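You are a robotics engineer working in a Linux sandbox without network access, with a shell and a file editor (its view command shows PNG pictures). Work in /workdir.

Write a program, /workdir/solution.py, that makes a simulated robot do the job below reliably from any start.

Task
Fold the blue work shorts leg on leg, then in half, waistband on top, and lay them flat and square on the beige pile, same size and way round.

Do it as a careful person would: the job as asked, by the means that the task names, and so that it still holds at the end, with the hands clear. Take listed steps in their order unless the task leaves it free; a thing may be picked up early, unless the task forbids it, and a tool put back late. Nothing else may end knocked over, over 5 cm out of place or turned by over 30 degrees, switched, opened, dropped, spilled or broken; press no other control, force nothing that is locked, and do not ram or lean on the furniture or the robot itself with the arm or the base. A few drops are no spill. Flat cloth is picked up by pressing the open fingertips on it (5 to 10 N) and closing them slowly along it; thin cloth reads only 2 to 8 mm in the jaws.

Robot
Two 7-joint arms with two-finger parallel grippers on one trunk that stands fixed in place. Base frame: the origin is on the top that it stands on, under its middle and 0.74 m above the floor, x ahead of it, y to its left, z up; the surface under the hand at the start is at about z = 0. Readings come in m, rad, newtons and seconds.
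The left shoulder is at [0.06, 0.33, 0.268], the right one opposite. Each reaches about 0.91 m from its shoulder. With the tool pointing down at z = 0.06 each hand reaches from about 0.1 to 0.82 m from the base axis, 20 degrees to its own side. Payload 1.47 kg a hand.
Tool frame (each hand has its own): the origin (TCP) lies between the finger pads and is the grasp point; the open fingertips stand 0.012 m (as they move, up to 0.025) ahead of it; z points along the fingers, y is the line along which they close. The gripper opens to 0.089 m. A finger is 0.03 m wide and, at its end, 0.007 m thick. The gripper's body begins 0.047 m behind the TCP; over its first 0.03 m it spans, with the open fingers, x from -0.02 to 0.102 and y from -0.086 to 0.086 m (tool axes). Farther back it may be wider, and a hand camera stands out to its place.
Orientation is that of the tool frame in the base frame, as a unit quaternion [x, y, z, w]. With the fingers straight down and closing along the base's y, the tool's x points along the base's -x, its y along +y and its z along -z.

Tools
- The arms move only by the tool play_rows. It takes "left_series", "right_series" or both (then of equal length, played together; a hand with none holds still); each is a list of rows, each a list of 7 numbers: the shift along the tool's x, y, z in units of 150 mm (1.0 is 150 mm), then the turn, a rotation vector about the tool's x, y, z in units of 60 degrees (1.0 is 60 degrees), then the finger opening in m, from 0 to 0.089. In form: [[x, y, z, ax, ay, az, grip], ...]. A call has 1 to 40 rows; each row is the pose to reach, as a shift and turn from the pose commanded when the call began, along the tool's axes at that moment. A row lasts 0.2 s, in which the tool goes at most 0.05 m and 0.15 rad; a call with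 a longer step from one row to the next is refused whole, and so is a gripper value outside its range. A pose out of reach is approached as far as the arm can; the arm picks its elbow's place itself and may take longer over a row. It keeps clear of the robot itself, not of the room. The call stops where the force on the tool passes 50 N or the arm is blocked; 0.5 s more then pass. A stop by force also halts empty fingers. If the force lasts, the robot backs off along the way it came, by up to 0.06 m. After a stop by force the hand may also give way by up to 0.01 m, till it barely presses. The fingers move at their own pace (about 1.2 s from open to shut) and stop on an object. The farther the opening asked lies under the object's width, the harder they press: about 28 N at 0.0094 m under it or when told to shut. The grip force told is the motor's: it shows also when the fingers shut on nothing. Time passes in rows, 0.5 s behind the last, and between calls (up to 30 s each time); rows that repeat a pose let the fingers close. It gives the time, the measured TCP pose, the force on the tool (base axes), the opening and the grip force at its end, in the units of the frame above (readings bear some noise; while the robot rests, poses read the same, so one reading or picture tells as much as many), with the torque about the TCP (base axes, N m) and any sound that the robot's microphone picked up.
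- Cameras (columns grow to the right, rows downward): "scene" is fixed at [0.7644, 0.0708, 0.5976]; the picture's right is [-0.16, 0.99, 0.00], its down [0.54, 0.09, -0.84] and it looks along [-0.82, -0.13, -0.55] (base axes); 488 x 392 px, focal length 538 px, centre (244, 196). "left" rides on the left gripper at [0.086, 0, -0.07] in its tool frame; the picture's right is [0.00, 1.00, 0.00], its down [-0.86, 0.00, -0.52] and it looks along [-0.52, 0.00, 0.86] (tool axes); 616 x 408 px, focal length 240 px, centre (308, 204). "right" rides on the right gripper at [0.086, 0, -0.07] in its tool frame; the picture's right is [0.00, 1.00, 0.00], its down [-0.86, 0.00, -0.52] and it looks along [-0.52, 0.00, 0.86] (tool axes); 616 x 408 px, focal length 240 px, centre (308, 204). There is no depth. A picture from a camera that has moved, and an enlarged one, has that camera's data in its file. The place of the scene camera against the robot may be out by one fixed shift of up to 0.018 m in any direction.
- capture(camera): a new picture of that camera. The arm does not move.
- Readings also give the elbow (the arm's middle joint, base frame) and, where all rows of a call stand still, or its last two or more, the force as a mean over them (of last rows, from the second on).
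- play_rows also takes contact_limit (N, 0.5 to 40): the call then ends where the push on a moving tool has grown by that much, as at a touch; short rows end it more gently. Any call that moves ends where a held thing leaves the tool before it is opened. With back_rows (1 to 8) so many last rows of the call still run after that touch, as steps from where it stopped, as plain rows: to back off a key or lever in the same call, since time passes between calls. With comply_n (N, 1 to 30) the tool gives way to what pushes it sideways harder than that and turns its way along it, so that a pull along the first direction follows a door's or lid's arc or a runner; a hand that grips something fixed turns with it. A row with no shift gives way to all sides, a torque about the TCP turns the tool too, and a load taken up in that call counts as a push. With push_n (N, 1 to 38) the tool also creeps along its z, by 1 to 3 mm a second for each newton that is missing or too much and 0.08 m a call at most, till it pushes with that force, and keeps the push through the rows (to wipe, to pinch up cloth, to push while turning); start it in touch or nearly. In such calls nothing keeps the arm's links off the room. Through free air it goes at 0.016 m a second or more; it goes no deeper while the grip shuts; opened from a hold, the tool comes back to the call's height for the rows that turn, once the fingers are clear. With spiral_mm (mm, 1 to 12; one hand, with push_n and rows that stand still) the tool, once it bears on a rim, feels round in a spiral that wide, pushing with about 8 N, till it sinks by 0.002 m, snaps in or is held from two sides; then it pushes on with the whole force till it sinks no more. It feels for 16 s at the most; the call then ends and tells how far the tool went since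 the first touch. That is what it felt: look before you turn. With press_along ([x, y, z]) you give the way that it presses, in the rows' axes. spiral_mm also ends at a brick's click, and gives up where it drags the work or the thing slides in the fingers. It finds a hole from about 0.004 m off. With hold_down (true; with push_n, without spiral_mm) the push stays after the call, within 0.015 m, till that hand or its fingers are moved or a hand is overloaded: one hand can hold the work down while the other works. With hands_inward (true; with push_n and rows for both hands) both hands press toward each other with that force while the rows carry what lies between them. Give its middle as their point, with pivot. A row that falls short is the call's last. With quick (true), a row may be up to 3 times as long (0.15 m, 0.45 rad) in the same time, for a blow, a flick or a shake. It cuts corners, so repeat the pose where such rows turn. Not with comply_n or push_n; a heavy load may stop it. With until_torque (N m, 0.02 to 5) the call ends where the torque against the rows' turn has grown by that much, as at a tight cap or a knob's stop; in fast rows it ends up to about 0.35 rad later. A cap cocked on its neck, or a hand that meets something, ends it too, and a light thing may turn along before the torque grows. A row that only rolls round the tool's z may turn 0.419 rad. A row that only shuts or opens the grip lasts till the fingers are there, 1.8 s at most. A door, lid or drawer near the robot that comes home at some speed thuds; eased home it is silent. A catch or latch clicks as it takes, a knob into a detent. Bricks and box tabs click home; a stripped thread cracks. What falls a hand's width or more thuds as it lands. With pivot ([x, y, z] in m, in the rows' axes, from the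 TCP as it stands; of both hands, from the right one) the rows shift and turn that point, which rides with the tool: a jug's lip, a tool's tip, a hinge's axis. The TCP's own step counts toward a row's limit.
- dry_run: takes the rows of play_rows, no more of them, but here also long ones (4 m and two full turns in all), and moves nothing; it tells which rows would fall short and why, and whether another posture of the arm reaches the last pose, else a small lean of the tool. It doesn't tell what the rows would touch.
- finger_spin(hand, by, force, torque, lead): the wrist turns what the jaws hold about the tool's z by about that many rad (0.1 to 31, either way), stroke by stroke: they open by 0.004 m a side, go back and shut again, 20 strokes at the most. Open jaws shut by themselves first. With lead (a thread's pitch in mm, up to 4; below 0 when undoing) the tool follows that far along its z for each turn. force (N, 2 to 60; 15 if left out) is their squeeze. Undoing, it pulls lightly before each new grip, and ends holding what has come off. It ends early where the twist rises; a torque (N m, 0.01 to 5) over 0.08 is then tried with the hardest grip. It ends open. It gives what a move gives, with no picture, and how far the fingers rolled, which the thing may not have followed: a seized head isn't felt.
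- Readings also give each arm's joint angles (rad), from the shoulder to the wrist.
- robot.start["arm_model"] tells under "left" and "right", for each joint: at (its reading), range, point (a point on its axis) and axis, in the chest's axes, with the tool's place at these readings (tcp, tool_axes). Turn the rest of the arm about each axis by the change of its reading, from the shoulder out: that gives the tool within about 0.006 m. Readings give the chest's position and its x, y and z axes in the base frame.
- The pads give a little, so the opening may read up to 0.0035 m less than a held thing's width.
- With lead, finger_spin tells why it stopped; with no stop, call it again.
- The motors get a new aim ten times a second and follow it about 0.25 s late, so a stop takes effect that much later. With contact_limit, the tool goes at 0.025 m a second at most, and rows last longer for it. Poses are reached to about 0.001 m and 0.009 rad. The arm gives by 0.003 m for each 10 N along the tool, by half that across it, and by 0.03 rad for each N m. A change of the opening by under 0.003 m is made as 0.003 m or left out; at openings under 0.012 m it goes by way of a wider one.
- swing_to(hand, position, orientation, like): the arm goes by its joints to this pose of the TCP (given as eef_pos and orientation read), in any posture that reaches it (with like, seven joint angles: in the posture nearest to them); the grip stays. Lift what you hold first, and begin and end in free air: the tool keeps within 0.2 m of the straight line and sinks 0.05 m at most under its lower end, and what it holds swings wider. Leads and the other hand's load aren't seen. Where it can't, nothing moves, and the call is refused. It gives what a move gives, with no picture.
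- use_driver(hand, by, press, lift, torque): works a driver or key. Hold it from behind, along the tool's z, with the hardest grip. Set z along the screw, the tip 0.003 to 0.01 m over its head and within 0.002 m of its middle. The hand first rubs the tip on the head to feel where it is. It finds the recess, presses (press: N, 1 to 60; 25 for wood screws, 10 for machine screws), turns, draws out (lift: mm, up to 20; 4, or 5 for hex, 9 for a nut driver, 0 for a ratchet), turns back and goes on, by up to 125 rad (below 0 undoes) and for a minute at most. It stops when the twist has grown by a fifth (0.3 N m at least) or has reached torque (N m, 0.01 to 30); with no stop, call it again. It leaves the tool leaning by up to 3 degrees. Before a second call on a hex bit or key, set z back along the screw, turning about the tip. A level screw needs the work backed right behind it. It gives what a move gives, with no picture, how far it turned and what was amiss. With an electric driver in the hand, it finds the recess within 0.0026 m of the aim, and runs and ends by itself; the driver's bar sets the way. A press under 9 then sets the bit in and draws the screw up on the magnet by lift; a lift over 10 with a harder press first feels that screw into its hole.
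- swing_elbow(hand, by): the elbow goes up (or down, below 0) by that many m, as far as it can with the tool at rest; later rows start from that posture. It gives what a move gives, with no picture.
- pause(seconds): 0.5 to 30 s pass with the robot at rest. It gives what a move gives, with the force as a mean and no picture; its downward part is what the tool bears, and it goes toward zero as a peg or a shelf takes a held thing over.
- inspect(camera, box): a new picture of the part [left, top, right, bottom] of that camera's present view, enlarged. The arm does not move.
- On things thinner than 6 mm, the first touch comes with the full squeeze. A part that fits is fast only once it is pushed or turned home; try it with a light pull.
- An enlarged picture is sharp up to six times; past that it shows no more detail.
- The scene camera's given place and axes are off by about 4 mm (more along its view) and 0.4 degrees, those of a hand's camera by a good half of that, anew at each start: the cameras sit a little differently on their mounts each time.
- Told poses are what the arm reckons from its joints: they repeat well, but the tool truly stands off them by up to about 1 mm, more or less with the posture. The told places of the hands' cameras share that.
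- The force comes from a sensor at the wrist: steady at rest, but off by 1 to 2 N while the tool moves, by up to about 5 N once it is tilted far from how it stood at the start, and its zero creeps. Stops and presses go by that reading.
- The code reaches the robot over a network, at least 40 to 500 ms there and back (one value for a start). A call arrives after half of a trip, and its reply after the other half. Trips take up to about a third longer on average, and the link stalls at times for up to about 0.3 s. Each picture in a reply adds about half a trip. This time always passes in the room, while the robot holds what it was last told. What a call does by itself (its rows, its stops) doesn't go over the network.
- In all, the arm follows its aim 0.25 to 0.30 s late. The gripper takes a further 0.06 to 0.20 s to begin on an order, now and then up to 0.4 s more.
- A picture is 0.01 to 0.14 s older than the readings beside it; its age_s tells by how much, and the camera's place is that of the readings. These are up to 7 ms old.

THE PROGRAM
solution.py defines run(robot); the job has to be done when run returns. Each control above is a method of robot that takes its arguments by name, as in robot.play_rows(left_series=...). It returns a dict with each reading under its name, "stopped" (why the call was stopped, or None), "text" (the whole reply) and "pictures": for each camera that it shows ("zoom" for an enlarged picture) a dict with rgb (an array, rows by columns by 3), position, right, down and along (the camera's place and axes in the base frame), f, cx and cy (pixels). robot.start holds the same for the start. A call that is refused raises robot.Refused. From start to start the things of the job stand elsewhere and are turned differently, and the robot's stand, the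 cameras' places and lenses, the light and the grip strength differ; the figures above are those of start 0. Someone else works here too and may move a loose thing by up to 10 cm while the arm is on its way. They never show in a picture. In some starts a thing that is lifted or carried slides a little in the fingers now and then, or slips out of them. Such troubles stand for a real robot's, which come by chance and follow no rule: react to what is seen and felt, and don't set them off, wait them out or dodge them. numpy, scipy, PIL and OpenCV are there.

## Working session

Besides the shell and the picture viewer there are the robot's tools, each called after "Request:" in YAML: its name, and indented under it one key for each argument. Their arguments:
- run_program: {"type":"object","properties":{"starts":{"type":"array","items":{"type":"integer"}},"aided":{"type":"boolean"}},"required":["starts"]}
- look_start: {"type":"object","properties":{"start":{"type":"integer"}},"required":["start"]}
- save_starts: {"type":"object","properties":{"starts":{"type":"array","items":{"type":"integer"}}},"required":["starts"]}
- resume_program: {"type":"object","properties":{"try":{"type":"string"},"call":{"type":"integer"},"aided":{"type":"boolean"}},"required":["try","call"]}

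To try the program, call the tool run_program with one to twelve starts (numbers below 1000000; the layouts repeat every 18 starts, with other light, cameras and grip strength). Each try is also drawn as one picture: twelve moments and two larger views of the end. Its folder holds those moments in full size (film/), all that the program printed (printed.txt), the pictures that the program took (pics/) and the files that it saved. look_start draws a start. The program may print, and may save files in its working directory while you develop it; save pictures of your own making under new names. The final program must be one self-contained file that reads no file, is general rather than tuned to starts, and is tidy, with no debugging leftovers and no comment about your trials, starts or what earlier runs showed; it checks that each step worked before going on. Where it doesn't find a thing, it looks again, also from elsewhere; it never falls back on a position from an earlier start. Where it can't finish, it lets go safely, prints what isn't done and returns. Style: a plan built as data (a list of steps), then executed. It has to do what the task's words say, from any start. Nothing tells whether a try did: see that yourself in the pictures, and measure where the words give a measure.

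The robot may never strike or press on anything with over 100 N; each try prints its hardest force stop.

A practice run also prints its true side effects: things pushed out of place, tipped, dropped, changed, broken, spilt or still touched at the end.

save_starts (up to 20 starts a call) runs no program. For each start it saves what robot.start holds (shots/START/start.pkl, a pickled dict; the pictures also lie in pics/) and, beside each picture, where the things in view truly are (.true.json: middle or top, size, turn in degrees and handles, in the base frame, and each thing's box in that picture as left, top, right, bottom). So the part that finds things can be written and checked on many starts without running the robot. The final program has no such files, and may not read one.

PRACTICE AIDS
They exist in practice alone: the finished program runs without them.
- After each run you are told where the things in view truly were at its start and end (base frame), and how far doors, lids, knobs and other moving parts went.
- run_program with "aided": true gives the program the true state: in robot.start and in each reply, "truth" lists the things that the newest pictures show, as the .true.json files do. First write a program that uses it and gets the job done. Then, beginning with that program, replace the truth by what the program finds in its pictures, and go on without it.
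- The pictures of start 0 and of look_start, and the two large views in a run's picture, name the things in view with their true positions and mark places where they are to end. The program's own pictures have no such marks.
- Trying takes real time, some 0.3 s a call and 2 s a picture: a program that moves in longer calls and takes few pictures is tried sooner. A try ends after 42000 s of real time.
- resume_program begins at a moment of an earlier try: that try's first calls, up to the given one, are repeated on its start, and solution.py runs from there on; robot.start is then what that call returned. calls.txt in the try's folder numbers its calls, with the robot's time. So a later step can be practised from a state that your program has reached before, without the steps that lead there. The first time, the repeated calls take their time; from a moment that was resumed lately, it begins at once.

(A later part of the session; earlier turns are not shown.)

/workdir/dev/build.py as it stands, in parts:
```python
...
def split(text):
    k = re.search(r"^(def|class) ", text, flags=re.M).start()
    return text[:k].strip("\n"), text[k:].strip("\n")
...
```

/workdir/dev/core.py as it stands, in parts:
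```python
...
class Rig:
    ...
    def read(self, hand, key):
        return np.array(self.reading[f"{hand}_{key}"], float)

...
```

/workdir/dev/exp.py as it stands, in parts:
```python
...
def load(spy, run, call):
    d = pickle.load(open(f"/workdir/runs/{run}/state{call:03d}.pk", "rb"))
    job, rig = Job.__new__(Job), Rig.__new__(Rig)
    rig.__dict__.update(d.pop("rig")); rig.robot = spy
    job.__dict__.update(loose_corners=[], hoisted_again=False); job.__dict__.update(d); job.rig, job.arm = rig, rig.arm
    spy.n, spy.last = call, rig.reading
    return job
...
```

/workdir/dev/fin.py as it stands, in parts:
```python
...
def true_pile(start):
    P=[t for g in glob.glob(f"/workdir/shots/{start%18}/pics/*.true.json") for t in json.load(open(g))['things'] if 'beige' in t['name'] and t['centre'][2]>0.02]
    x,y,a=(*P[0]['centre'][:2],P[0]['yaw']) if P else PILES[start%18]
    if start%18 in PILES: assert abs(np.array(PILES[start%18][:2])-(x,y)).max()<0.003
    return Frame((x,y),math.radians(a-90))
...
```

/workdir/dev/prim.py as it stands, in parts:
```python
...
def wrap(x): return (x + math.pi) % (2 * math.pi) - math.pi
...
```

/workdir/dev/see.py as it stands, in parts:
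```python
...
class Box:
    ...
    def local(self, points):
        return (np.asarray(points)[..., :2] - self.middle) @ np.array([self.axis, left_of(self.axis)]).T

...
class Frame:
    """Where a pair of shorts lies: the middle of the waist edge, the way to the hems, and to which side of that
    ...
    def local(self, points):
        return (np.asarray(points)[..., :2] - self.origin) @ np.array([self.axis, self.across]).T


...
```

View /tmp/m.png

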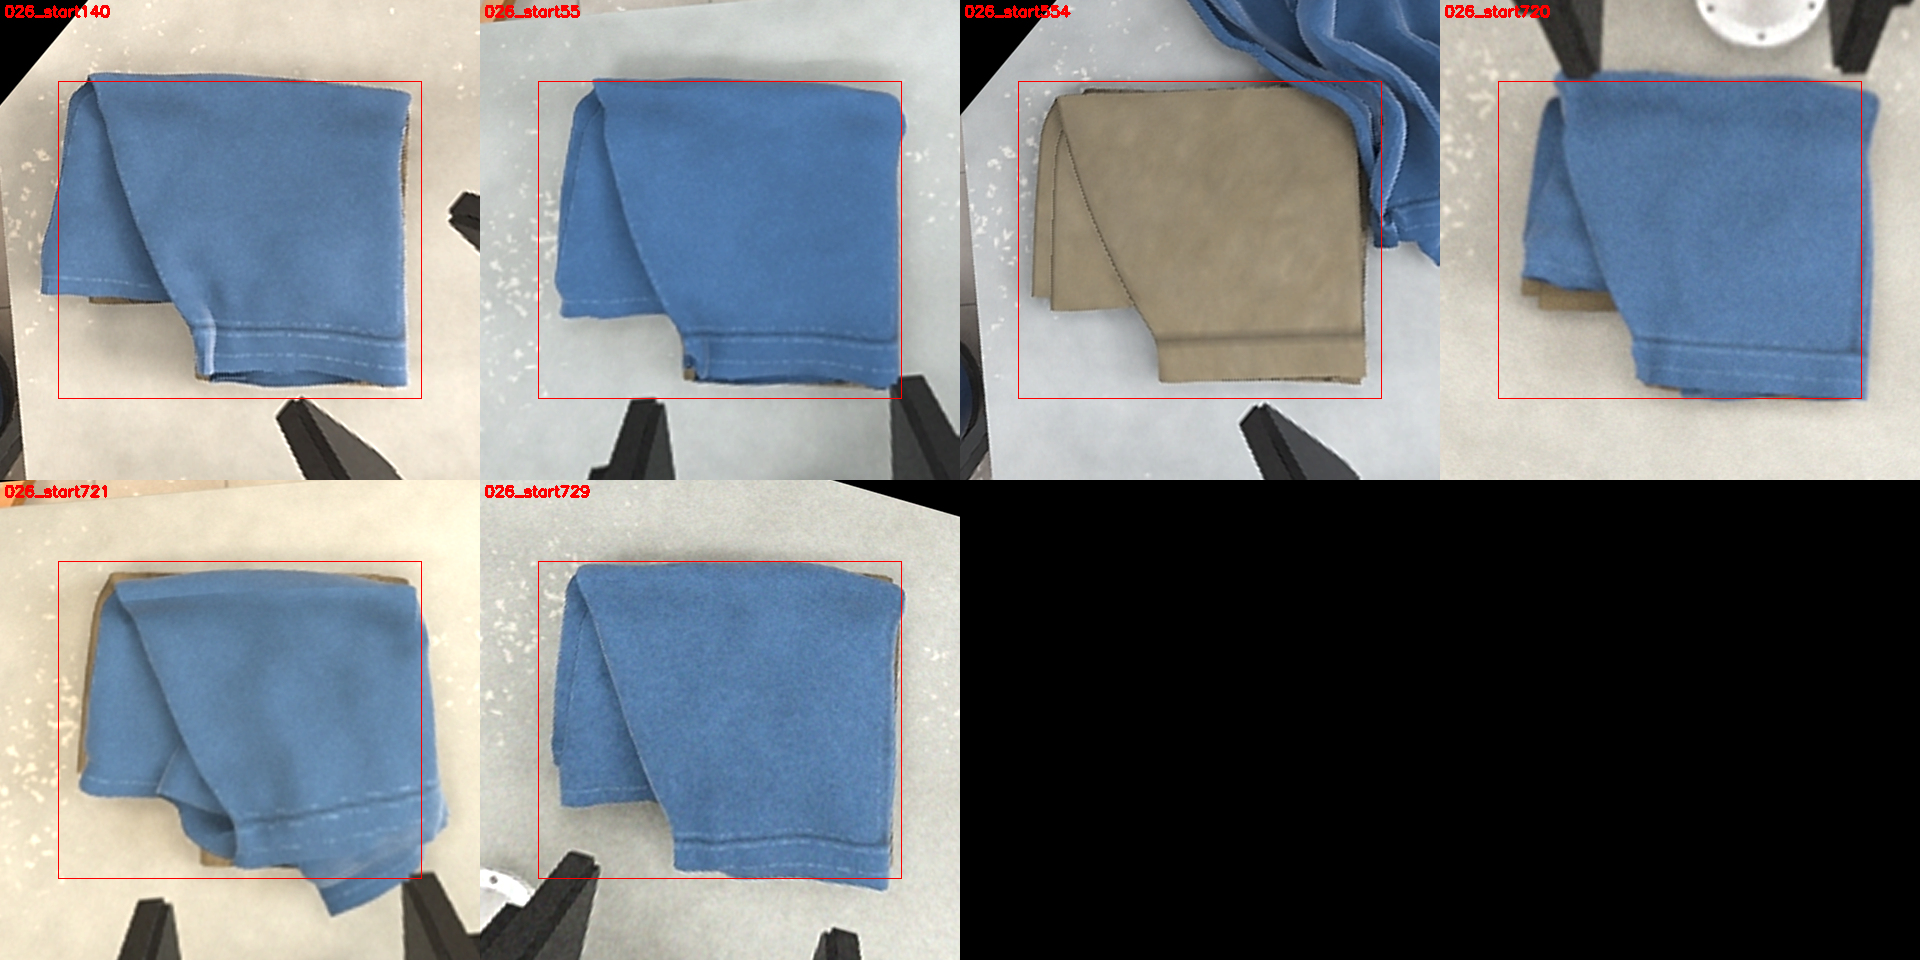

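```bash
cd /workdir; python3 - <<'E'
import sys,glob,pickle,json,re,os; sys.path.insert(0,'/workdir/dev')
from job import *
from fin import true_pile
np.set_printoptions(precision=3,suppress=True,linewidth=200)
for l in range(18):
    T={ (tuple(t['size']),tuple(t['centre']),t['yaw']) for g in glob.glob(f'shots/{l}/pics/*.true.json') for t in json.load(open(g))['things'] if 'beige' in t['name']}
    print(l,sorted(T,key=lambda t:-t[1][2]))
rows=[]
for d in sorted(glob.glob('runs/01[6-9]*')+glob.glob('runs/02*')):
    if not os.path.exists(d+'/log.txt'): continue
    m=re.search(r'\] survey [\d.e-]+ \[\s*([-\d.]+)\s+([-\d.]+)\s*\] ([-\d.]+) ([\d.]+)',open(d+'/log.txt').read())
    if not m: continue
    s=int(d.split('start')[1]); F=true_pile(s); P=Frame((float(m[1]),float(m[2])),float(m[3]))
    rows.append((s%18,s,P.local(F.origin),round(math.degrees(wrap(P.angle-F.angle)),1),round(float(m[4]),4)))
for r in sorted(rows,key=lambda r:r[:2]): print(*r)
E
```

```text
0 [((0.317, 0.278, 0.016), (0.309, -0.406, 0.024), -91.0), ((0.317, 0.278, 0.016), (0.301, -0.406, 0.008), -94.0)]
1 [((0.317, 0.278, 0.016), (0.38, 0.378, 0.024), 85.0), ((0.317, 0.278, 0.016), (0.388, 0.373, 0.008), 82.0)]
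2 [((0.317, 0.278, 0.016), (0.482, 0.339, 0.024), 63.0), ((0.317, 0.278, 0.016), (0.484, 0.324, 0.008), 61.0)]
3 [((0.317, 0.278, 0.016), (0.342, 0.203, 0.024), 98.0), ((0.317, 0.278, 0.016), (0.349, 0.2, 0.008), 96.0)]
4 [((0.317, 0.278, 0.016), (0.349, 0.238, 0.024), 78.0), ((0.317, 0.278, 0.016), (0.351, 0.228, 0.008), 75.0)]
5 [((0.317, 0.278, 0.016), (0.359, 0.24, 0.024), 100.0), ((0.317, 0.278, 0.016), (0.365, 0.236, 0.008), 98.0)]
6 [((0.317, 0.278, 0.016), (0.357, 0.121, 0.024), 109.0), ((0.317, 0.278, 0.016), (0.368, 0.112, 0.008), 106.0)]
7 [((0.317, 0.278, 0.016), (0.32, 0.16, 0.024), 105.0), ((0.317, 0.278, 0.016), (0.328, 0.153, 0.008), 102.0)]
8 [((0.317, 0.278, 0.016), (0.308, 0.163, 0.024), 83.0), ((0.317, 0.278, 0.016), (0.315, 0.155, 0.008), 81.0)]
9 [((0.317, 0.278, 0.016), (0.324, 0.163, 0.024), 106.0), ((0.317, 0.278, 0.016), (0.333, 0.155, 0.008), 104.0)]
10 [((0.317, 0.278, 0.016), (0.354, 0.248, 0.024), 74.0), ((0.317, 0.278, 0.016), (0.352, 0.236, 0.008), 71.0)]
11 [((0.317, 0.278, 0.016), (0.311, 0.192, 0.024), 93.0), ((0.317, 0.278, 0.016), (0.319, 0.193, 0.008), 90.0)]
12 []
13 [((0.317, 0.278, 0.016), (0.309, 0.158, 0.024), 105.0), ((0.317, 0.278, 0.016), (0.317, 0.151, 0.008), 103.0)]
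14 [((0.317, 0.278, 0.016), (0.507, 0.339, 0.024), 40.0), ((0.317, 0.278, 0.016), (0.509, 0.33, 0.008), 38.0)]
15 [((0.317, 0.278, 0.016), (0.326, 0.161, 0.024), 78.0), ((0.317, 0.278, 0.016), (0.328, 0.152, 0.008), 76.0)]
16 [((0.317, 0.278, 0.016), (0.375, 0.363, 0.024), 80.0), ((0.317, 0.278, 0.016), (0.379, 0.354, 0.008), 78.0)]
17 [((0.317, 0.278, 0.016), (0.345, 0.181, 0.024), 89.0), ((0.317, 0.278, 0.016), (0.353, 0.18, 0.008), 86.0)]
0 162 [0.137 0.157] -0.9 0.0058
0 198 [0.14 0.15] -1.3 0.0059
0 720 [0.134 0.154] -0.8 0.0047
1 19 [0.132 0.155] -0.7 0.0035
1 37 [0.132 0.154] -1.0 0.0044
1 55 [0.132 0.153] -0.8 0.0031
1 73 [0.134 0.155] -0.4 0.0038
1 217 [0.132 0.149] -0.6 0.0045
1 721 [0.137 0.15 ] -0.6 0.0044
2 164 [0.132 0.155] -0.4 0.029
2 722 [0.132 0.154] -0.2 0.0236
3 165 [0.13  0.153] -0.1 0.0043
4 166 [0.133 0.15 ] -0.9 0.0036
5 203 [0.132 0.154] 0.1 0.0052
6 204 [0.13  0.152] -1.0 0.0039
7 169 [0.138 0.152] 0.2 0.0036
7 187 [0.131 0.153] -0.5 0.0038
7 223 [0.132 0.149] -0.5 0.0045
8 206 [0.133 0.153] -0.1 0.0048
9 207 [0.137 0.151] -0.4 0.0032
9 729 [0.133 0.152] -0.5 0.0037
10 208 [0.136 0.15 ] -0.2 0.0033
11 191 [0.134 0.158] -1.1 0.0041
11 209 [0.132 0.151] -0.8 0.0031
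12 228 [0.132 0.152] -0.5 0.0048
13 211 [0.138 0.153] -0.2 0.0032
14 140 [0.132 0.15 ] -0.2 0.026
14 230 [0.135 0.152] 0.1 0.023
14 554 [0.128 0.155] -0.3 0.0188
14 734 [0.133 0.152] -0.7 0.0237
15 231 [0.129 0.151] 0.1 0.0039
16 178 [0.131 0.153] 0.1 0.0055
16 736 [0.136 0.152] -0.6 0.0046
17 233 [0.136 0.15 ] -1.2 0.004
```

```bash
cd /workdir; ls; ls dev; wc -l dev/*.py solution.py; cat dev/build.py
```

```text
dev
pics
runs
shots
solution.py
start0
__pycache__
base.py
build.py
core.py
dbg.py
ends.py
ends_025.png
exp.py
fin.py
final_021.py
final_023.py
final_025.py
idle
job.py
kin.py
live.py
mockrun.py
mont.py
near.py
old
prim.py
queue
roughs.py
see.py
send
skew.py
spreads.py
stages.py
t2.py
tops.py
trials.py
variants.py
waitall
wrapper.py.txt
zoom.py
   152 dev/base.py
    20 dev/build.py
   298 dev/core.py
    35 dev/dbg.py
    13 dev/ends.py
    53 dev/exp.py
    29 dev/fin.py
  1089 dev/final_021.py
  1125 dev/final_023.py
  1133 dev/final_025.py
   678 dev/job.py
    69 dev/kin.py
    30 dev/live.py
    57 dev/mockrun.py
    18 dev/mont.py
    19 dev/near.py
   111 dev/prim.py
    26 dev/roughs.py
   211 dev/see.py
    24 dev/skew.py
    20 dev/spreads.py
    34 dev/stages.py
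    55 dev/t2.py
    27 dev/tops.py
    38 dev/trials.py
    16 dev/variants.py
    27 dev/zoom.py
  1133 solution.py
  6540 total
import re
HEAD = '''"""Folds the blue shorts leg on leg and then in half, and lays them square on the beige pile.

The shorts are hung up and taken by their lowest corner until the hands hold both hems. They are spread out by the
hems, laid flat by the waistband, folded like a page, lifted at the second fold and drawn onto the pile. The hand
cameras check each stage, and after any trouble the job goes on from the latest step that the cloth's state allows.
"""
'''
core, see, job = (open(f"/workdir/dev/{n}.py").read() for n in ("core", "see", "job"))
see, job = see.replace("from core import *\n", ""), job.replace("from see import *\n", "")
job = job.replace("    def note(self, *a):\n        pass\n\n", "")
job = re.sub(r"^ *(self|job)\.note\(.*\n", "", job, flags=re.M)
def split(text):
    k = re.search(r"^(def|class) ", text, flags=re.M).start()
    return text[:k].strip("\n"), text[k:].strip("\n")
parts = [split(t) for t in (core, see, job)]
rule = lambda t: "# " + "=" * 60 + " " + t + "\n"
text = HEAD + "\n\n".join(p[0] for p in parts) + "\n\n\n" + "\n\n\n".join(rule(t) + p[1] for t, p in zip(("moving", "seeing", "the job"), parts)) + "\n"
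assert "note" not in text
open("/workdir/solution.py", "w").write(text)
```

```bash
cd /workdir; cat dev/job.py
```

```text
from see import *

TIPS = 0.025
LAYER = 0.0016
CAMERA = np.array([0.086, 0.0, -0.07])
HANG = 0.86
WAIST = SEAM[0, 1]
FLAT = np.r_[SEAM, [(LENGTH, 0.045), (CROTCH, 0.0), (LENGTH, -0.045)], SEAM[::-1] * [1, -1]]
MOST_TROUBLES, FUSSY_SECONDS, MOST_SECONDS = 24, 900, 1450


def handed(origin, angle):
    """A Frame whose second coordinate counts toward the left hand's side."""
    return Frame(origin, angle, 1.0 if math.cos(angle) > 0 else -1.0)


def inward(mask, tip):
    """The way from a corner into the cloth."""
    points = GRID[mask]
    near = points[np.linalg.norm(points - tip, axis=1) < 0.06]
    return unit((near if len(near) else points).mean(0) - tip)


class Job:
    def __init__(self, robot):
        self.rig = Rig(robot)
        self.arm = self.rig.arm
        self.held = set()
        self.pile, self.loose_corners, self.hoisted_again = None, [], False
        self.picks = self.lays = self.folds = 0

    def note(self, *a):
        pass

    # ------------------------------------------------------------ looking
    def view_pose(self, xy, height, pitch=0.28):
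        """The pose that puts a hand's camera over a place, looking nearly straight down."""
        pose = np.r_[xy, height, pitch, 0.0, 0.0]
        pose[:3] -= matrix(pose) @ CAMERA
        return pose

    def pile_box(self):
        return Box(self.pile.at((FOLD / 2, 0.147)), self.pile.axis, (FOLD, 0.295))

    def pile_view(self):
        return self.view_pose(self.pile_box().middle + [0.06, -0.03 * SIDE[self.near]], 0.47, 0.22)

    def find_pile(self):
        rig = self.rig
        for hand in HANDS:
            rig.tuck(hand)
        for x, y, height in ((0.43, 0.16, 0.57), (0.35, 0.21, 0.6), (0.52, 0.2, 0.5)):
            order = sorted(HANDS, key=lambda h: SIDE[h] * rig.where(h)[1])
            rig.swing_both({h: self.view_pose([x, y * SIDE[h]], height, 0.3) for h in order})
            self.pictures = {h: rig.picture(h) for h in HANDS}
            self.tone = {h: table_tone(p) for h, p in self.pictures.items()}
            self.table = find_table(self.pictures, self.tone)
            fits = [fit_outline(pile_mask(p, self.tone[h], self.table), FOLDED, (1.0, -1.0)) for h, p in self.pictures.items()]
            pile, misfit = min(fits, key=lambda fit: fit[1])
            if misfit < 0.012:
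                return pile
        raise Trouble("the beige pile is not in view")

    def look_round(self):
        """Finds the table, the pile, the free part of the table and the shorts."""
        self.pile = self.find_pile()
        middle = self.pile_box().middle
        self.near = "left" if middle[1] > 0 else "right"
        self.free = OTHER[self.near]
        k = int(np.argmax(self.table.size))
        along = [self.table.axis, left_of(self.table.axis)][k]
        along = along * np.sign(along @ (middle - self.table.middle))
        limit = along @ self.table.middle + self.table.size[k] / 2 - 0.08
        for arm in self.arm.values():
            arm.overhang = along, limit
        self.rig.tucked = {h for h in HANDS if limit - along @ self.arm[h].shoulder[:2] < 0.2}
        points = GRID[::8, ::8].reshape(-1, 2)
        points = points[(points[:, 0] > 0.3) & (abs(points[:, 1]) < 0.31)]
        room = np.minimum(self.table.inside(points), -self.pile_box().inside(points))
        self.spot = points[room > room.max() - 0.02].mean(0) + [0.04, 0.0]
        self.mask = cloth_mask(self.pictures[self.free], self.tone[self.free], self.table, 0.03)
        self.note("round", self.table.middle, self.table.size, self.pile.origin, self.pile.angle, self.pile.side, self.spot, along, limit, self.rig.tucked)
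        self.rig.swing_both({self.near: self.pile_view()})

    def survey(self, about):
        """Lifts the empty hands and looks down on the shorts with one and on the pile with the other."""
        rig, near, free = self.rig, self.near, self.free
        above = [np.clip(about[0] + 0.02, 0.35, 0.5), np.clip(about[1], -0.3, 0.3)]
        goals = {near: self.pile_view(), free: self.view_pose(above, 0.68)}
        goals[free][1] -= SIDE[near] * max(0.3 - SIDE[near] * (goals[near][1] - goals[free][1]), 0)
        low = {h: p for h in HANDS if (p := rig.where(h))[2] < 0.13}
        if low:
            with suppress(Short):
                rig.move({h: [rig.shifted(h, [out * max(0.26 - p[0], 0), 0.0, up]) for out, up in ((0.4, 0.035), (1.0, 0.14 - p[2]))]
                          for h, p in low.items()}, 0.22)
        rig.swing_both(goals)
        self.pictures = {h: rig.picture(h) for h in (free, near)}
        self.beige = pile_mask(self.pictures[near], self.tone[near], self.table)
        pile, misfit = fit_outline(self.beige, FOLDED, (self.pile.side,))
        if misfit < 0.006:
            self.pile = pile
        ground = np.interp(self.pile_box().inside(GRID), [-0.06, 0.0], [0.0, PILE_TOP])
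        self.mask = cloth_mask(self.pictures[free], self.tone[free], self.table, ground + 0.008)
        self.note("survey", area(self.mask), self.pile.origin, self.pile.angle, misfit)

    def find_shorts(self):
        for shift in ((0.0, 0.0), (0.15, 0.2), (0.15, -0.2)):
            self.survey(self.spot + shift)
            if area(self.mask) > 0.01:
                return
        raise Trouble("the blue shorts are not in view")

    def find_hips(self):
        hips, misfit = fit_outline(self.mask, HIPS)
        self.note("hips", misfit, hips and (hips.origin, hips.angle))
        if misfit > 0.018 or abs(hips.axis[0]) < 0.4:
            raise Trouble("the waistband does not lie flat")
        return handed(hips.origin, hips.angle)

    def waist_corner(self, frame, side):
        """Where the waistband ends on that side of a Frame, in the Frame's coordinates."""
        local = frame.local(GRID[self.mask])
        local = local[np.linalg.norm(local - (0.0, side * WAIST), axis=1) < 0.055]
        if not len(local):
            raise Trouble("an end of the waistband is tucked in")
        corner = local[np.argmax(local @ [-1.0, side])]
        self.note("corner", corner)
        return corner

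    def edges(self, frame, along):
        """Between which second coordinates of a Frame the cloth lies at that distance from the waist."""
        local = frame.local(GRID[self.mask])
        across = local[abs(local[:, 0] - along) < 0.012, 1]
        if len(across) < 100:
            raise Trouble("the legs are not where they were laid")
        return np.percentile(across, [0.5, 99.5])

    def fussy(self):
        """Whether there is still time to do a step again for a small flaw."""
        return self.rig.reading["t"] < FUSSY_SECONDS

    def ridges(self, hand, mask, frame, height):
        return roughness(self.pictures[hand], mask, frame.at(fill(THIGH, 0.004)), height)

    def check_smooth(self, hand, mask, frame, height, limit):
        self.note("rough", self.ridges(hand, mask, frame, height), limit)
        if self.fussy() and self.ridges(hand, mask, frame, height) > limit:
            raise Trouble("the cloth lies in ridges")

    # ------------------------------------------------------------ grasping
    def reach(self, hand, point):
        return np.linalg.norm(np.asarray(point)[..., :2] - self.arm[hand].shoulder[:2], axis=-1)

    def span(self):
        return np.linalg.norm(self.rig.where("left")[:3] - self.rig.where("right")[:3])

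    def closing(self, hand, point, way):
        """The point, and the easier of the two yaws at which the fingers close along that way there."""
        bearing = self.arm[hand].bearing(point)
        return point, bearing + wrap(2 * (heading(way) + math.pi / 2 - bearing)) / 2

    def floor(self, point):
        return PILE_TOP if self.pile_box().inside(point) > -0.03 else 0.0

    def pinch(self, spots, width=0.05, above=0.007, force=7, layers=1):
        """Presses open fingertips on the cloth and closes them along it, again if they catch too few layers.

        spots: hand -> (point, yaw)."""
        rig, ways, self.hoisted_again = self.rig, {}, False
        for hand, (point, yaw) in spots.items():
            rig.grip[hand] = width
            ways[hand] = [self.arm[hand].pose([*point, z + self.floor(point)], yaw, True) for z in (0.1, TIPS + above)]
        rig.move({h: w[:1] for h, w in ways.items()}, 0.45)
        for attempt in range(3):
            rig.move({h: w[1:] for h, w in ways.items()}, 0.15)
            widths = [width] * 3 + list(np.linspace(width, 0.014, round(width / 0.012))) + [0.0]
            rig.play({h: [rig.where(h)] * len(widths) for h in ways}, {h: widths for h in ways}, push_n=force + attempt)
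            self.note("pinch", {h: (rig.read(h, "eef_pos"), rig.read(h, "wrist_force"), 1000 * rig.read(h, "width")) for h in spots})
            self.held |= set(ways)
            least = LAYER * layers if layers > 1 and attempt < 2 else 0.001
            ways = {h: w for h, w in ways.items() if not least < rig.read(h, "width") < 0.03}
            if not ways:
                return
            width = min(width + 0.01, OPEN)
            self.release(ways, width)
        self.release(spots)
        raise Trouble("the pinch did not catch the cloth")

    def check_hold(self):
        if any(self.rig.read(h, "width") < 0.001 for h in self.held):
            raise Trouble("the cloth slipped out")

    def release(self, hands, width=0.05, stroke=None):
        """Opens the fingers; a level stroke then flattens what stood up between them."""
        self.held -= set(hands)
        self.rig.set_grips({h: width for h in hands})
        if stroke is not None:
            self.rig.move({h: [self.rig.shifted(h, [*stroke, 0.0])] for h in hands}, 0.1)

    def put_down(self):
        """Lowers what is held onto the free part of the table and lets it go."""
        if len(self.held) == 1:
            self.rig.make_room(*self.held, self.spot)
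        if self.held:
            apart = 0.15 * (len(self.held) - 1)
            self.rig.move({h: [self.arm[h].pose([*self.spot + (0.0, apart * SIDE[h]), 0.15])] for h in self.held}, 0.2)
        self.release(HANDS, OPEN)

    # ------------------------------------------------------------ unfolding in the air
    def hang_pose(self, hand):
        shoulder = self.arm[hand].shoulder[:2]
        out = self.spot - shoulder
        return self.arm[hand].pose([*(shoulder + unit(out) * np.clip(np.linalg.norm(out), 0.36, 0.6)), HANG])

    def side_pose(self, hand, point, lean=1.35):
        """Fingers nearly level and pointing at the other arm's side, with the camera under them."""
        return np.r_[point[:2], max(point[2], 0.17), 0.0, -SIDE[hand] * lean, SIDE[hand] * math.pi / 2]

    def pick_up(self):
        """Lifts the shorts by the slimmer of the corners that were just let go, which is a hem's, or else by a broad
        outlying lobe, another one each time."""
        if area(self.mask) < 0.01:
            self.find_shorts()
        depth, middle = depth_map(self.mask), GRID[self.mask].mean(0)
        if len(self.loose_corners):
            points = GRID[depth > min(0.012, 0.6 * depth.max())]
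            score = -np.linalg.norm(points - max(self.loose_corners, key=lambda c: np.linalg.norm(c - middle)), axis=1)
        else:
            points = GRID[depth > min(0.02 if self.picks else 0.036, 0.6 * depth.max())]
            out = points - middle
            score = np.linalg.norm(out, axis=1) + 0.3 * min(self.picks, 1) * out @ toward(2.4 * self.picks)
        self.loose_corners, self.picks = [], self.picks + 1
        score -= 5 * np.maximum(0.04 - self.table.inside(points), 0)
        score -= 5 * np.max([np.maximum(r + 0.07 - np.linalg.norm(points - c, axis=1), 0) for c, r in POSTS], axis=0)
        score -= 5 * np.maximum(0.165 - np.linalg.norm(points - MAST, axis=1), 0)
        scores = {h: score - 5 * np.maximum(abs(self.reach(h, points) - 0.44) - 0.26, 0) - 0.15 * (h == self.near)
                  - 5 * np.maximum(0.3 - self.reach(OTHER[h], points), 0) for h in HANDS}
        hand = max(HANDS, key=lambda h: scores[h].max())
        point = points[scores[hand].argmax()]
        self.rig.make_room(hand, point)
        self.rig.swing_both({hand: self.arm[hand].pose([*point, 0.2])})
        self.pinch({hand: (point, self.arm[hand].bearing(point))}, 0.05, 0.015)
        self.hoist(hand)

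    def hoist(self, hand):
        up, top = self.rig.where(hand), self.hang_pose(hand)
        up[[0, 2]] = np.maximum(up[[0, 2]], (0.26, 0.22))
        self.rig.make_room(hand, top)
        self.rig.move({hand: [up, self.arm[hand].pose([*top[:2], max(0.5, up[2])]), top]}, 0.3, ease=True)
        self.check_hold()

    def find_tip(self, hand):
        """The lowest point of the hanging cloth, carved out of side views of the free hand's camera."""
        rig, top = self.rig, self.rig.where(OTHER[hand])
        axis = top[:2] + 0.02 * top[3:5]
        voxels = np.stack(np.meshgrid(*(np.arange(c - 0.16, c + 0.16, 0.005) for c in axis),
                                      np.arange(top[2] - 0.76, top[2] - 0.25, 0.005), indexing="ij"), -1).astype(np.float32)
        seen, empty = np.zeros(voxels.shape[:3], int), np.zeros(voxels.shape[:3], bool)

        def carve():
            picture = rig.picture(hand)
            state = np.pad(silhouette(picture, self.tone[hand]), 1)
            pixels = np.rint(project(picture, voxels)).astype(int) + 1
            state = state[np.clip(pixels[..., 1], 0, len(state) - 1), np.clip(pixels[..., 0], 0, state.shape[1] - 1)]
            seen[state > 0] += 1
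            empty[state < 0] = True

        def lowest():
            solid = largest((seen >= 2) & ~empty)
            if solid.sum() < 100:
                return None
            bottom = np.flatnonzero(solid.any((0, 1)))[0]
            labels = ndi.label(solid[..., bottom:bottom + 6])[0]
            tip = labels == np.bincount(labels[..., 0][labels[..., 0] > 0]).argmax()
            return np.r_[voxels[..., bottom:bottom + 6, :][tip].mean(0)[:2], voxels[0, 0, bottom, 2]]

        rig.grip[hand] = OPEN
        for shift in (0.19, -0.06):
            rig.move({hand: [self.side_pose(hand, [axis[0] + shift, axis[1] + 0.25 * SIDE[hand], 0.33], 1.25)]}, 0.4)
            carve()
        tip = lowest()
        self.note("tip1", tip)
        if tip is None:
            return None
        tip[:2] = np.clip(tip[:2], axis - 0.1, axis + 0.1)
        rig.move({hand: [self.side_pose(hand, [tip[0], axis[1] + 0.25 * SIDE[hand], tip[2] + 0.03]),
                         self.side_pose(hand, tip + [0.0, 0.14 * SIDE[hand], 0.02])]}, 0.3)
        carve()
        return lowest()

    def take_lowest(self, hand):
        """Brings the jaws up round the lowest point of the hanging cloth and shuts them. Tells whether they hold."""
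        rig, side = self.rig, SIDE[hand]
        tip = self.find_tip(hand)
        self.note("tip2", tip)
        if tip is None:
            return False
        way = ((0.08, -0.025), (-0.008, -0.025), (-0.008, 0.014))
        with suppress(Short):
            rig.move({hand: [self.side_pose(hand, tip + [0.0, y * side, z]) for y, z in way]}, 0.15)
< truncated lines 301-414 >
..., half, self.tension(frame))
        return half - 0.002 * max(self.tension(frame) - 2.5, 0)

    def lay(self, frame, half, depth):
        """Draws the cloth that hangs depth deep between the hands onto the table, so that it trails along frame."""

        def in_reach(along):
            points = {h: frame.at((along, SIDE[h] * half)) for h in HANDS}
            return all(0.12 < self.reach(h, p) < 0.74 and p[0] > 0.135 for h, p in points.items())

        start = next(filter(in_reach, np.arange(depth + 0.08, 0.25, -0.01)), 0.25)
        end = max(self.floor(frame.at((along, side * half))) for along in (-0.03, 0.0, 0.05) for side in (-1, 1)) + TIPS + 0.012
        way = ((start - 0.04, min(start - 0.1, depth)), (0.12, end + 0.055), (0.0, end))
        self.move_pairs([self.pair(frame, start, half, depth + 0.05)], 0.25)
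        self.move_pairs([self.pair(frame, along, half, height) for along, height in way], 0.2)

    def spread_by_hems(self):
        body = fill(np.array([(0, 0.32), (0.36, 0.17), (0.36, -0.17), (0, -0.32)]))
        spots = [((0.35, s * 0.17), [h], 8, 8) for h, s in SIDE.items()] + [((0, s * 0.3), [], 1, 1) for s in (-1, 1)]
        frame = self.place(0.0, 0.32, body, spots)
        half = self.span() / 2 - 0.03
        self.turns = {h: 0.8 * SIDE[h] - math.pi / 2 for h in HANDS}
        goal = self.pair(frame, 0.24, half - 0.02, 0.46)
        via = {h: goal[h] + np.array([2, 2, 1, 2, 2, 2]) / 4 * (self.rig.where(h) - goal[h]) for h in HANDS}
        self.move_pairs([via, goal, self.pair(frame, 0.24, half, 0.46)], 0.3)
        half = self.stretch(frame, 0.24, half, 0.46, 0.37) - 0.003
        self.lay(frame, half, 0.38)
        self.release(HANDS)
        self.loose_corners = frame.at([(0.0, half), (0.0, -half)])
        self.survey(frame.at((0.2, 0)))
        self.find_hips()
        self.loose_corners, self.lays = [], 0

    def lay_by_waist(self):
        """Lifts the shorts by the side seams at the waistband and lays them down the same way round as the pile."""
        rig, hips = self.rig, self.find_hips()
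        self.lays += 1
        points = {h: hips.at(self.waist_corner(hips, s) + (0.02, -0.007 * s)) for h, s in SIDE.items()}
        self.pinch({h: self.closing(h, p, hips.axis) for h, p in points.items()}, 0.055, layers=2)
        self.keep_turns()
        seams = np.sign(self.pile.across[1])
        self.mover = mover = "right" if seams > 0 else "left"
        spots = [((-0.02, -0.17), [mover], 8, 8), ((-0.02, 0.0), [mover], 1, 1), ((-0.02, 0.17), [mover], 6, 6),
                 ((0.24, -0.26), [mover], 4, 4), ((0.4, 0.27), [mover], 0, 6),
                 ((0.24, 0.0), [mover], 8, 8), ((0.24, 0.25), [OTHER[mover]], 12, 12)]
        frame = self.place(0.0 if self.pile.axis[0] > 0 else math.pi, 0.18, fill(FLAT) - (0.025, 0.0),
                           [((s, w * seams), *needs) for (s, w), *needs in spots])
        half, height = self.span() / 2 - 0.012, LENGTH + 0.07
        up, goal = {h: rig.shifted(h, [0.0, 0.0, 0.08]) for h in HANDS}, self.pair(frame, 0.2, half, height)
        via = {h: self.arm[h].pose([*(goal[h][:2] + up[h][:2]) / 2, 0.65 * height], (goal[h][5] + up[h][5]) / 2) for h in HANDS}
        self.move_pairs([up, via, goal], 0.25)
        half = self.stretch(frame, 0.2, half, height, 0.22)
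        self.note("hang")
        self.lay(frame, half, LENGTH)
        self.release(HANDS, stroke=-0.04 * frame.axis)
        self.survey(frame.at((0.15, 0)))
        self.check_flat()

    def check_flat(self):
        """The shorts have to cover their whole outline, at full width and without ridges; later tries may do a little less."""
        hips = self.find_hips()
        body = hips.at(fill(FLAT))
        covered = lookup(depth_map(self.mask), body[self.table.inside(body) > 0.02]) > -0.015
        missing = np.mean([2 * np.interp(along, *SEAM.T) - np.ptp(self.edges(hips, along)) for along in (0.18, 0.25)])
        self.note("covered", covered.mean(), missing)
        if covered.mean() < 0.965 - 0.015 * self.lays:
            raise Trouble("the legs do not lie flat")
        if missing > (0.016 + 0.006 * self.lays if self.fussy() else 0.02 + 0.015 * self.lays):
            raise Trouble("the hips do not lie at their full width")
        for side in (-1.0, 1.0):
            self.check_smooth(self.free, self.mask, Frame(hips.origin, hips.angle, side), 0.008, 9 + 3 * self.lays)
        self.shorts = Frame(hips.origin, hips.angle, self.pile.side)

    # ------------------------------------------------------------ folding
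    def turn_over(self, point, way, end, end_way, stroke, layers):
        """Pinches a corner at point and takes it over in an arc to end; the ways lead from the corner into the cloth."""
        rig, hand = self.rig, self.mover
        rig.make_room(hand, end)
        self.pinch({hand: self.closing(hand, point, way)}, layers=layers)
        start = rig.where(hand)
        turn = wrap(2 * (heading(end_way) - heading(way))) / 2
        if abs(start[5] + turn - self.arm[hand].bearing(end)) > 2.2:
            turn -= math.copysign(math.pi, turn)
        radius = np.linalg.norm(end - start[:2]) / 2
        slack = -0.1 * self.shorts.local(end)[0] * self.shorts.axis
        path = []
        for share in np.linspace(0, 1, 9)[1:]:
            rise = math.sin(math.pi * share)
            over = start[:2] + (end - start[:2]) * (1 - math.cos(math.pi * share)) / 2 + rise * slack
            height = TIPS + 0.018 + 0.8 * radius * rise + share * self.floor(end - (stroke + 0.01) * end_way)
            path.append(self.arm[hand].pose([*over, height], start[5] + share * turn, share < 0.5))
        rig.move({hand: path}, 0.15, ease=True)
        self.check_hold()
        self.release([hand], stroke=-stroke * end_way)
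        self.survey(self.shorts.at((0.15, 0)))

    def fold_legs(self):
        """Turns one half over like a page: first its end of the waistband, then its hem."""
        shorts = self.shorts
        start, end = (self.waist_corner(shorts, side) for side in (-1, 1))
        goal = shorts.at((start[0] + 0.014, min(-start[1], end[1], WAIST) - 0.038))
        self.turn_over(shorts.at(start + (0.016, 0.018)), shorts.across, goal, -shorts.across, 0.048, 2)

        seam = shorts.at(trace(SEAM))
        along = min(shorts.local(seam[self.table.inside(seam) > 0.03])[:, 0].max(), 0.38)
        hem = SEAM[-1] + (0.0, (self.edges(shorts, along)[1] - np.interp(along, *SEAM.T)) * LENGTH / along)
        self.lower_edge = shorts.at((FOLD, self.edges(shorts, FOLD - 0.01)[1]))
        points = GRID[self.mask]
        tip = points[np.argmin(shorts.local(points) @ [0.15, 1.0])]
        way, end_way = inward(self.mask, tip), -unit(shorts.axis + shorts.across)
        self.note("hem", shorts.local(tip), hem, shorts.local(self.lower_edge))
        self.turn_over(tip + 0.02 * way, way, shorts.at(hem - (0.032, 0.02)), end_way, 0.035, 1)
        self.folds += 1

    def find_strip(self, limit):
        strip, misfit = fit_outline(self.mask, STRIP, (self.shorts.side,), self.shorts)
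        self.note("strip", misfit, strip and (self.shorts.local(strip.origin), strip.angle - self.shorts.angle))
        if misfit > limit:
            raise Trouble("the legs do not lie on each other")
        return strip

    def sweep(self, width=0.06, height=0.029, passes=(0.12, 0.25), crosswise=False):
        """Strokes the upper leg from the crease out to the side seam, with the fingertips just clear of flat cloth."""
        rig, shorts = self.rig, self.shorts
        thigh = shorts.at(THIGH)
        hand = min(HANDS, key=lambda h: abs(self.reach(h, thigh) - 0.4).max())
        rig.make_room(hand, thigh[np.argmin(SIDE[hand] * thigh[:, 1])])
        rig.grip[hand] = width
        for along in passes:
            line = shorts.at(trace([(along, 0.04), (along, np.interp(along, *SEAM.T) + 0.02)], 0.005))
            line = line[self.pile_box().inside(line) < -0.055]
            if len(line) < 10:
                continue
            yaw = self.closing(hand, line.mean(0), shorts.across if crosswise else shorts.axis)[1]
            way = np.array([self.arm[hand].pose([*line[k], height + up], yaw, True) for k, up in ((0, 0.05), (0, 0), (-1, 0), (-1, 0.05))])
            way[:, 2] += 0.03 * np.linalg.norm(way[:, 3:5], axis=1)
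            rig.move({hand: way[:1]}, 0.4)
            rig.move({hand: way[1:]}, 0.12)
        self.survey(shorts.at((0.15, 0)))

    def smooth_legs(self):
        """Strokes out any ridge that the fold has left, and checks that the legs lie on each other."""
        if self.ridges(self.free, self.mask, self.find_strip(0.009), 0.014) > 12:
            self.sweep()
        strip = self.find_strip(0.004 + 0.001 * self.folds)
        self.check_smooth(self.free, self.mask, strip, 0.014, 17 + 3 * self.folds)
        if abs(self.shorts.local(strip.at(STRIP)) - STRIP).max() > 0.025:
            self.shorts = strip

    def fold_onto_pile(self):
        """Lifts the shorts at the line of the fold, so that both halves hang together, and lays them on the pile.
        The line is a little askew, which splays the legs as far as those of the pile."""
        shorts, pile, line, skew = self.shorts, self.pile, FOLD - 0.006, 0.026
        crease, seam = self.edges(shorts, line)
        both_legs = min(seam, shorts.local(self.lower_edge)[1], 2 * crease + 0.545 - seam)
        self.note("edges", crease, seam, shorts.local(self.lower_edge), both_legs)
        grips = np.array([crease + 0.02, both_legs - 0.032])
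        here = handed(shorts.at((line, grips.mean())), shorts.angle - skew * pile.side)
        there = handed(pile.at((0.0, grips.mean() + 0.132 + skew * line - (crease + seam) / 2)), pile.angle - skew * pile.side)
        half = np.ptp(grips) / 2

        def twist(hand):
            return max(abs(wrap(heading(SIDE[hand] * f.across) - self.arm[hand].bearing(f.at((along, SIDE[hand] * half)))))
                       for f, along in ((here, 0.0), (there, 0.0), (there, line)))

        # The cameras would meet between the hands, so the hand that can do it more easily turns its camera outward.
        spots = {h: self.closing(h, here.at((0.0, s * half)), here.axis) for h, s in SIDE.items()}
        turned = min(HANDS, key=twist)
        spots[turned] = spots[turned][0], heading(SIDE[turned] * here.across)
        self.pinch(spots, 0.075, 0.011, 9, layers=4)
        self.keep_turns()
        top = PILE_TOP + TIPS
        self.move_pairs([self.pair(here, 0.0, half, top + line + 0.04)], 0.15)
        self.note("hang", self.tension(here))
        self.move_pairs([self.pair(there, -0.035, half, top + line + 0.03)], 0.15)
        self.note("there", self.tension(there))
        way = ((0.01, line - 0.03), (FOLD - 0.07, 0.06), (FOLD - 0.03, 0.018))
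        self.move_pairs([self.pair(there, along, half, top + height) for along, height in way], 0.12)
        self.release(HANDS)

    def check_result(self):
        """Compares the outline of the folded shorts with the place and the outline of the pile."""
        self.survey(self.spot)
        mask = cloth_mask(self.pictures[self.near], self.tone[self.near], self.table, PILE_TOP + 0.012)
        folded, misfit = fit_outline(mask, FOLDED, (self.pile.side,), self.pile)
        self.note("fit", misfit, area(mask), area(self.beige))
        if misfit > 0.012 or area(self.beige) > 0.008:
            raise Trouble("the shorts do not lie folded on the pile")
        edges = np.percentile(self.pile.local(GRID[mask]), [0.2, 99.8], axis=0) - [(0.0, 0.0), (0.272, 0.308)]
        off, overhang = abs(np.r_[edges, np.diff(edges, axis=0)]).max(), max(*-edges[0], *edges[1], 0.0)
        self.note("result", edges.T.ravel())
        print(f"size and edges are within {100 * off:.1f} cm of the pile's; the shorts overhang it by {100 * overhang:.1f} cm")
        if off > (0.02 if self.fussy() else 0.025) or overhang > 0.015:
            raise Trouble("the shorts do not match the pile")
        self.check_smooth(self.near, mask, folded, PILE_TOP + 0.012, 9.5 + 1.5 * self.folds)

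    # ------------------------------------------------------------ after trouble
    def recover(self):
        """Gets from any state to one from which a step of the plan can begin, and gives that step."""
        self.rig.duck()
        if self.pile is None:
            return Job.look_round
        kept = {h for h in self.held if self.rig.read(h, "width") > 0.001}
        if len(kept) == 2:
            kept = {max(HANDS, key=lambda h: self.rig.where(h)[2] - 0.1 * (h == self.near))}
        if len(kept) < 2:
            self.release(set(HANDS) - kept, OPEN)
        if kept and not self.hoisted_again:
            self.hoisted_again = True
            with suppress(Short):
                self.hoist(*kept)
                return Job.hang_by_hems
        if kept:
            self.let_go()
        self.find_shorts()
        with suppress(Trouble):
            hips = self.find_hips()
            for side in (-1, 1):
                self.waist_corner(hips, side)
            if self.lays < 4:
                return Job.lay_by_waist
        return Job.hang_by_hems

    def let_go(self):
        """Puts down what is held and lifts the open hands."""
        with suppress(Trouble, self.rig.robot.Refused):
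            self.put_down()
        with suppress(Trouble, self.rig.robot.Refused):
            self.release(HANDS, OPEN)
            self.rig.move({h: [np.r_[(p := self.rig.where(h))[:2], max(p[2], 0.25), p[3:]]] for h in HANDS}, 0.2)


PLAN = [
    ("find the pile and the shorts", Job.look_round),
    ("unfold the shorts in the air", Job.hang_by_hems),
    ("spread them with the waistband flat", Job.spread_by_hems),
    ("lay them flat by the waistband", Job.lay_by_waist),
    ("fold leg on leg", Job.fold_legs),
    ("smooth the upper leg", Job.smooth_legs),
    ("fold them in half and lay them on the pile", Job.fold_onto_pile),
    ("check that they lie square on the pile", Job.check_result),
]


def run(robot):
    job, actions = Job(robot), [action for _, action in PLAN]
    step, troubles, troubled = 0, 0, False
    while step < len(PLAN):
        try:
            if troubled:
                job.note("==", "recover")
                step, troubled = actions.index(job.recover()), False
            print(f"{job.rig.reading['t']:.0f} s: {PLAN[step][0]}")
            job.note("==", actions[step].__name__)
            actions[step](job)
            step += 1
        except (Trouble, robot.Refused) as trouble:
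            print(f"trouble: {trouble}")
            job.note("TROUBLE", trouble)
            troubles, troubled = troubles + (5 if "blocked" in str(trouble) else 1), True
            if troubles > MOST_TROUBLES or job.rig.reading["t"] > MOST_SECONDS:
                job.let_go()
                print("Not done: " + "; ".join(name for name, _ in PLAN[step:]))
                return
    print("Done: the shorts lie folded on the pile.")
```

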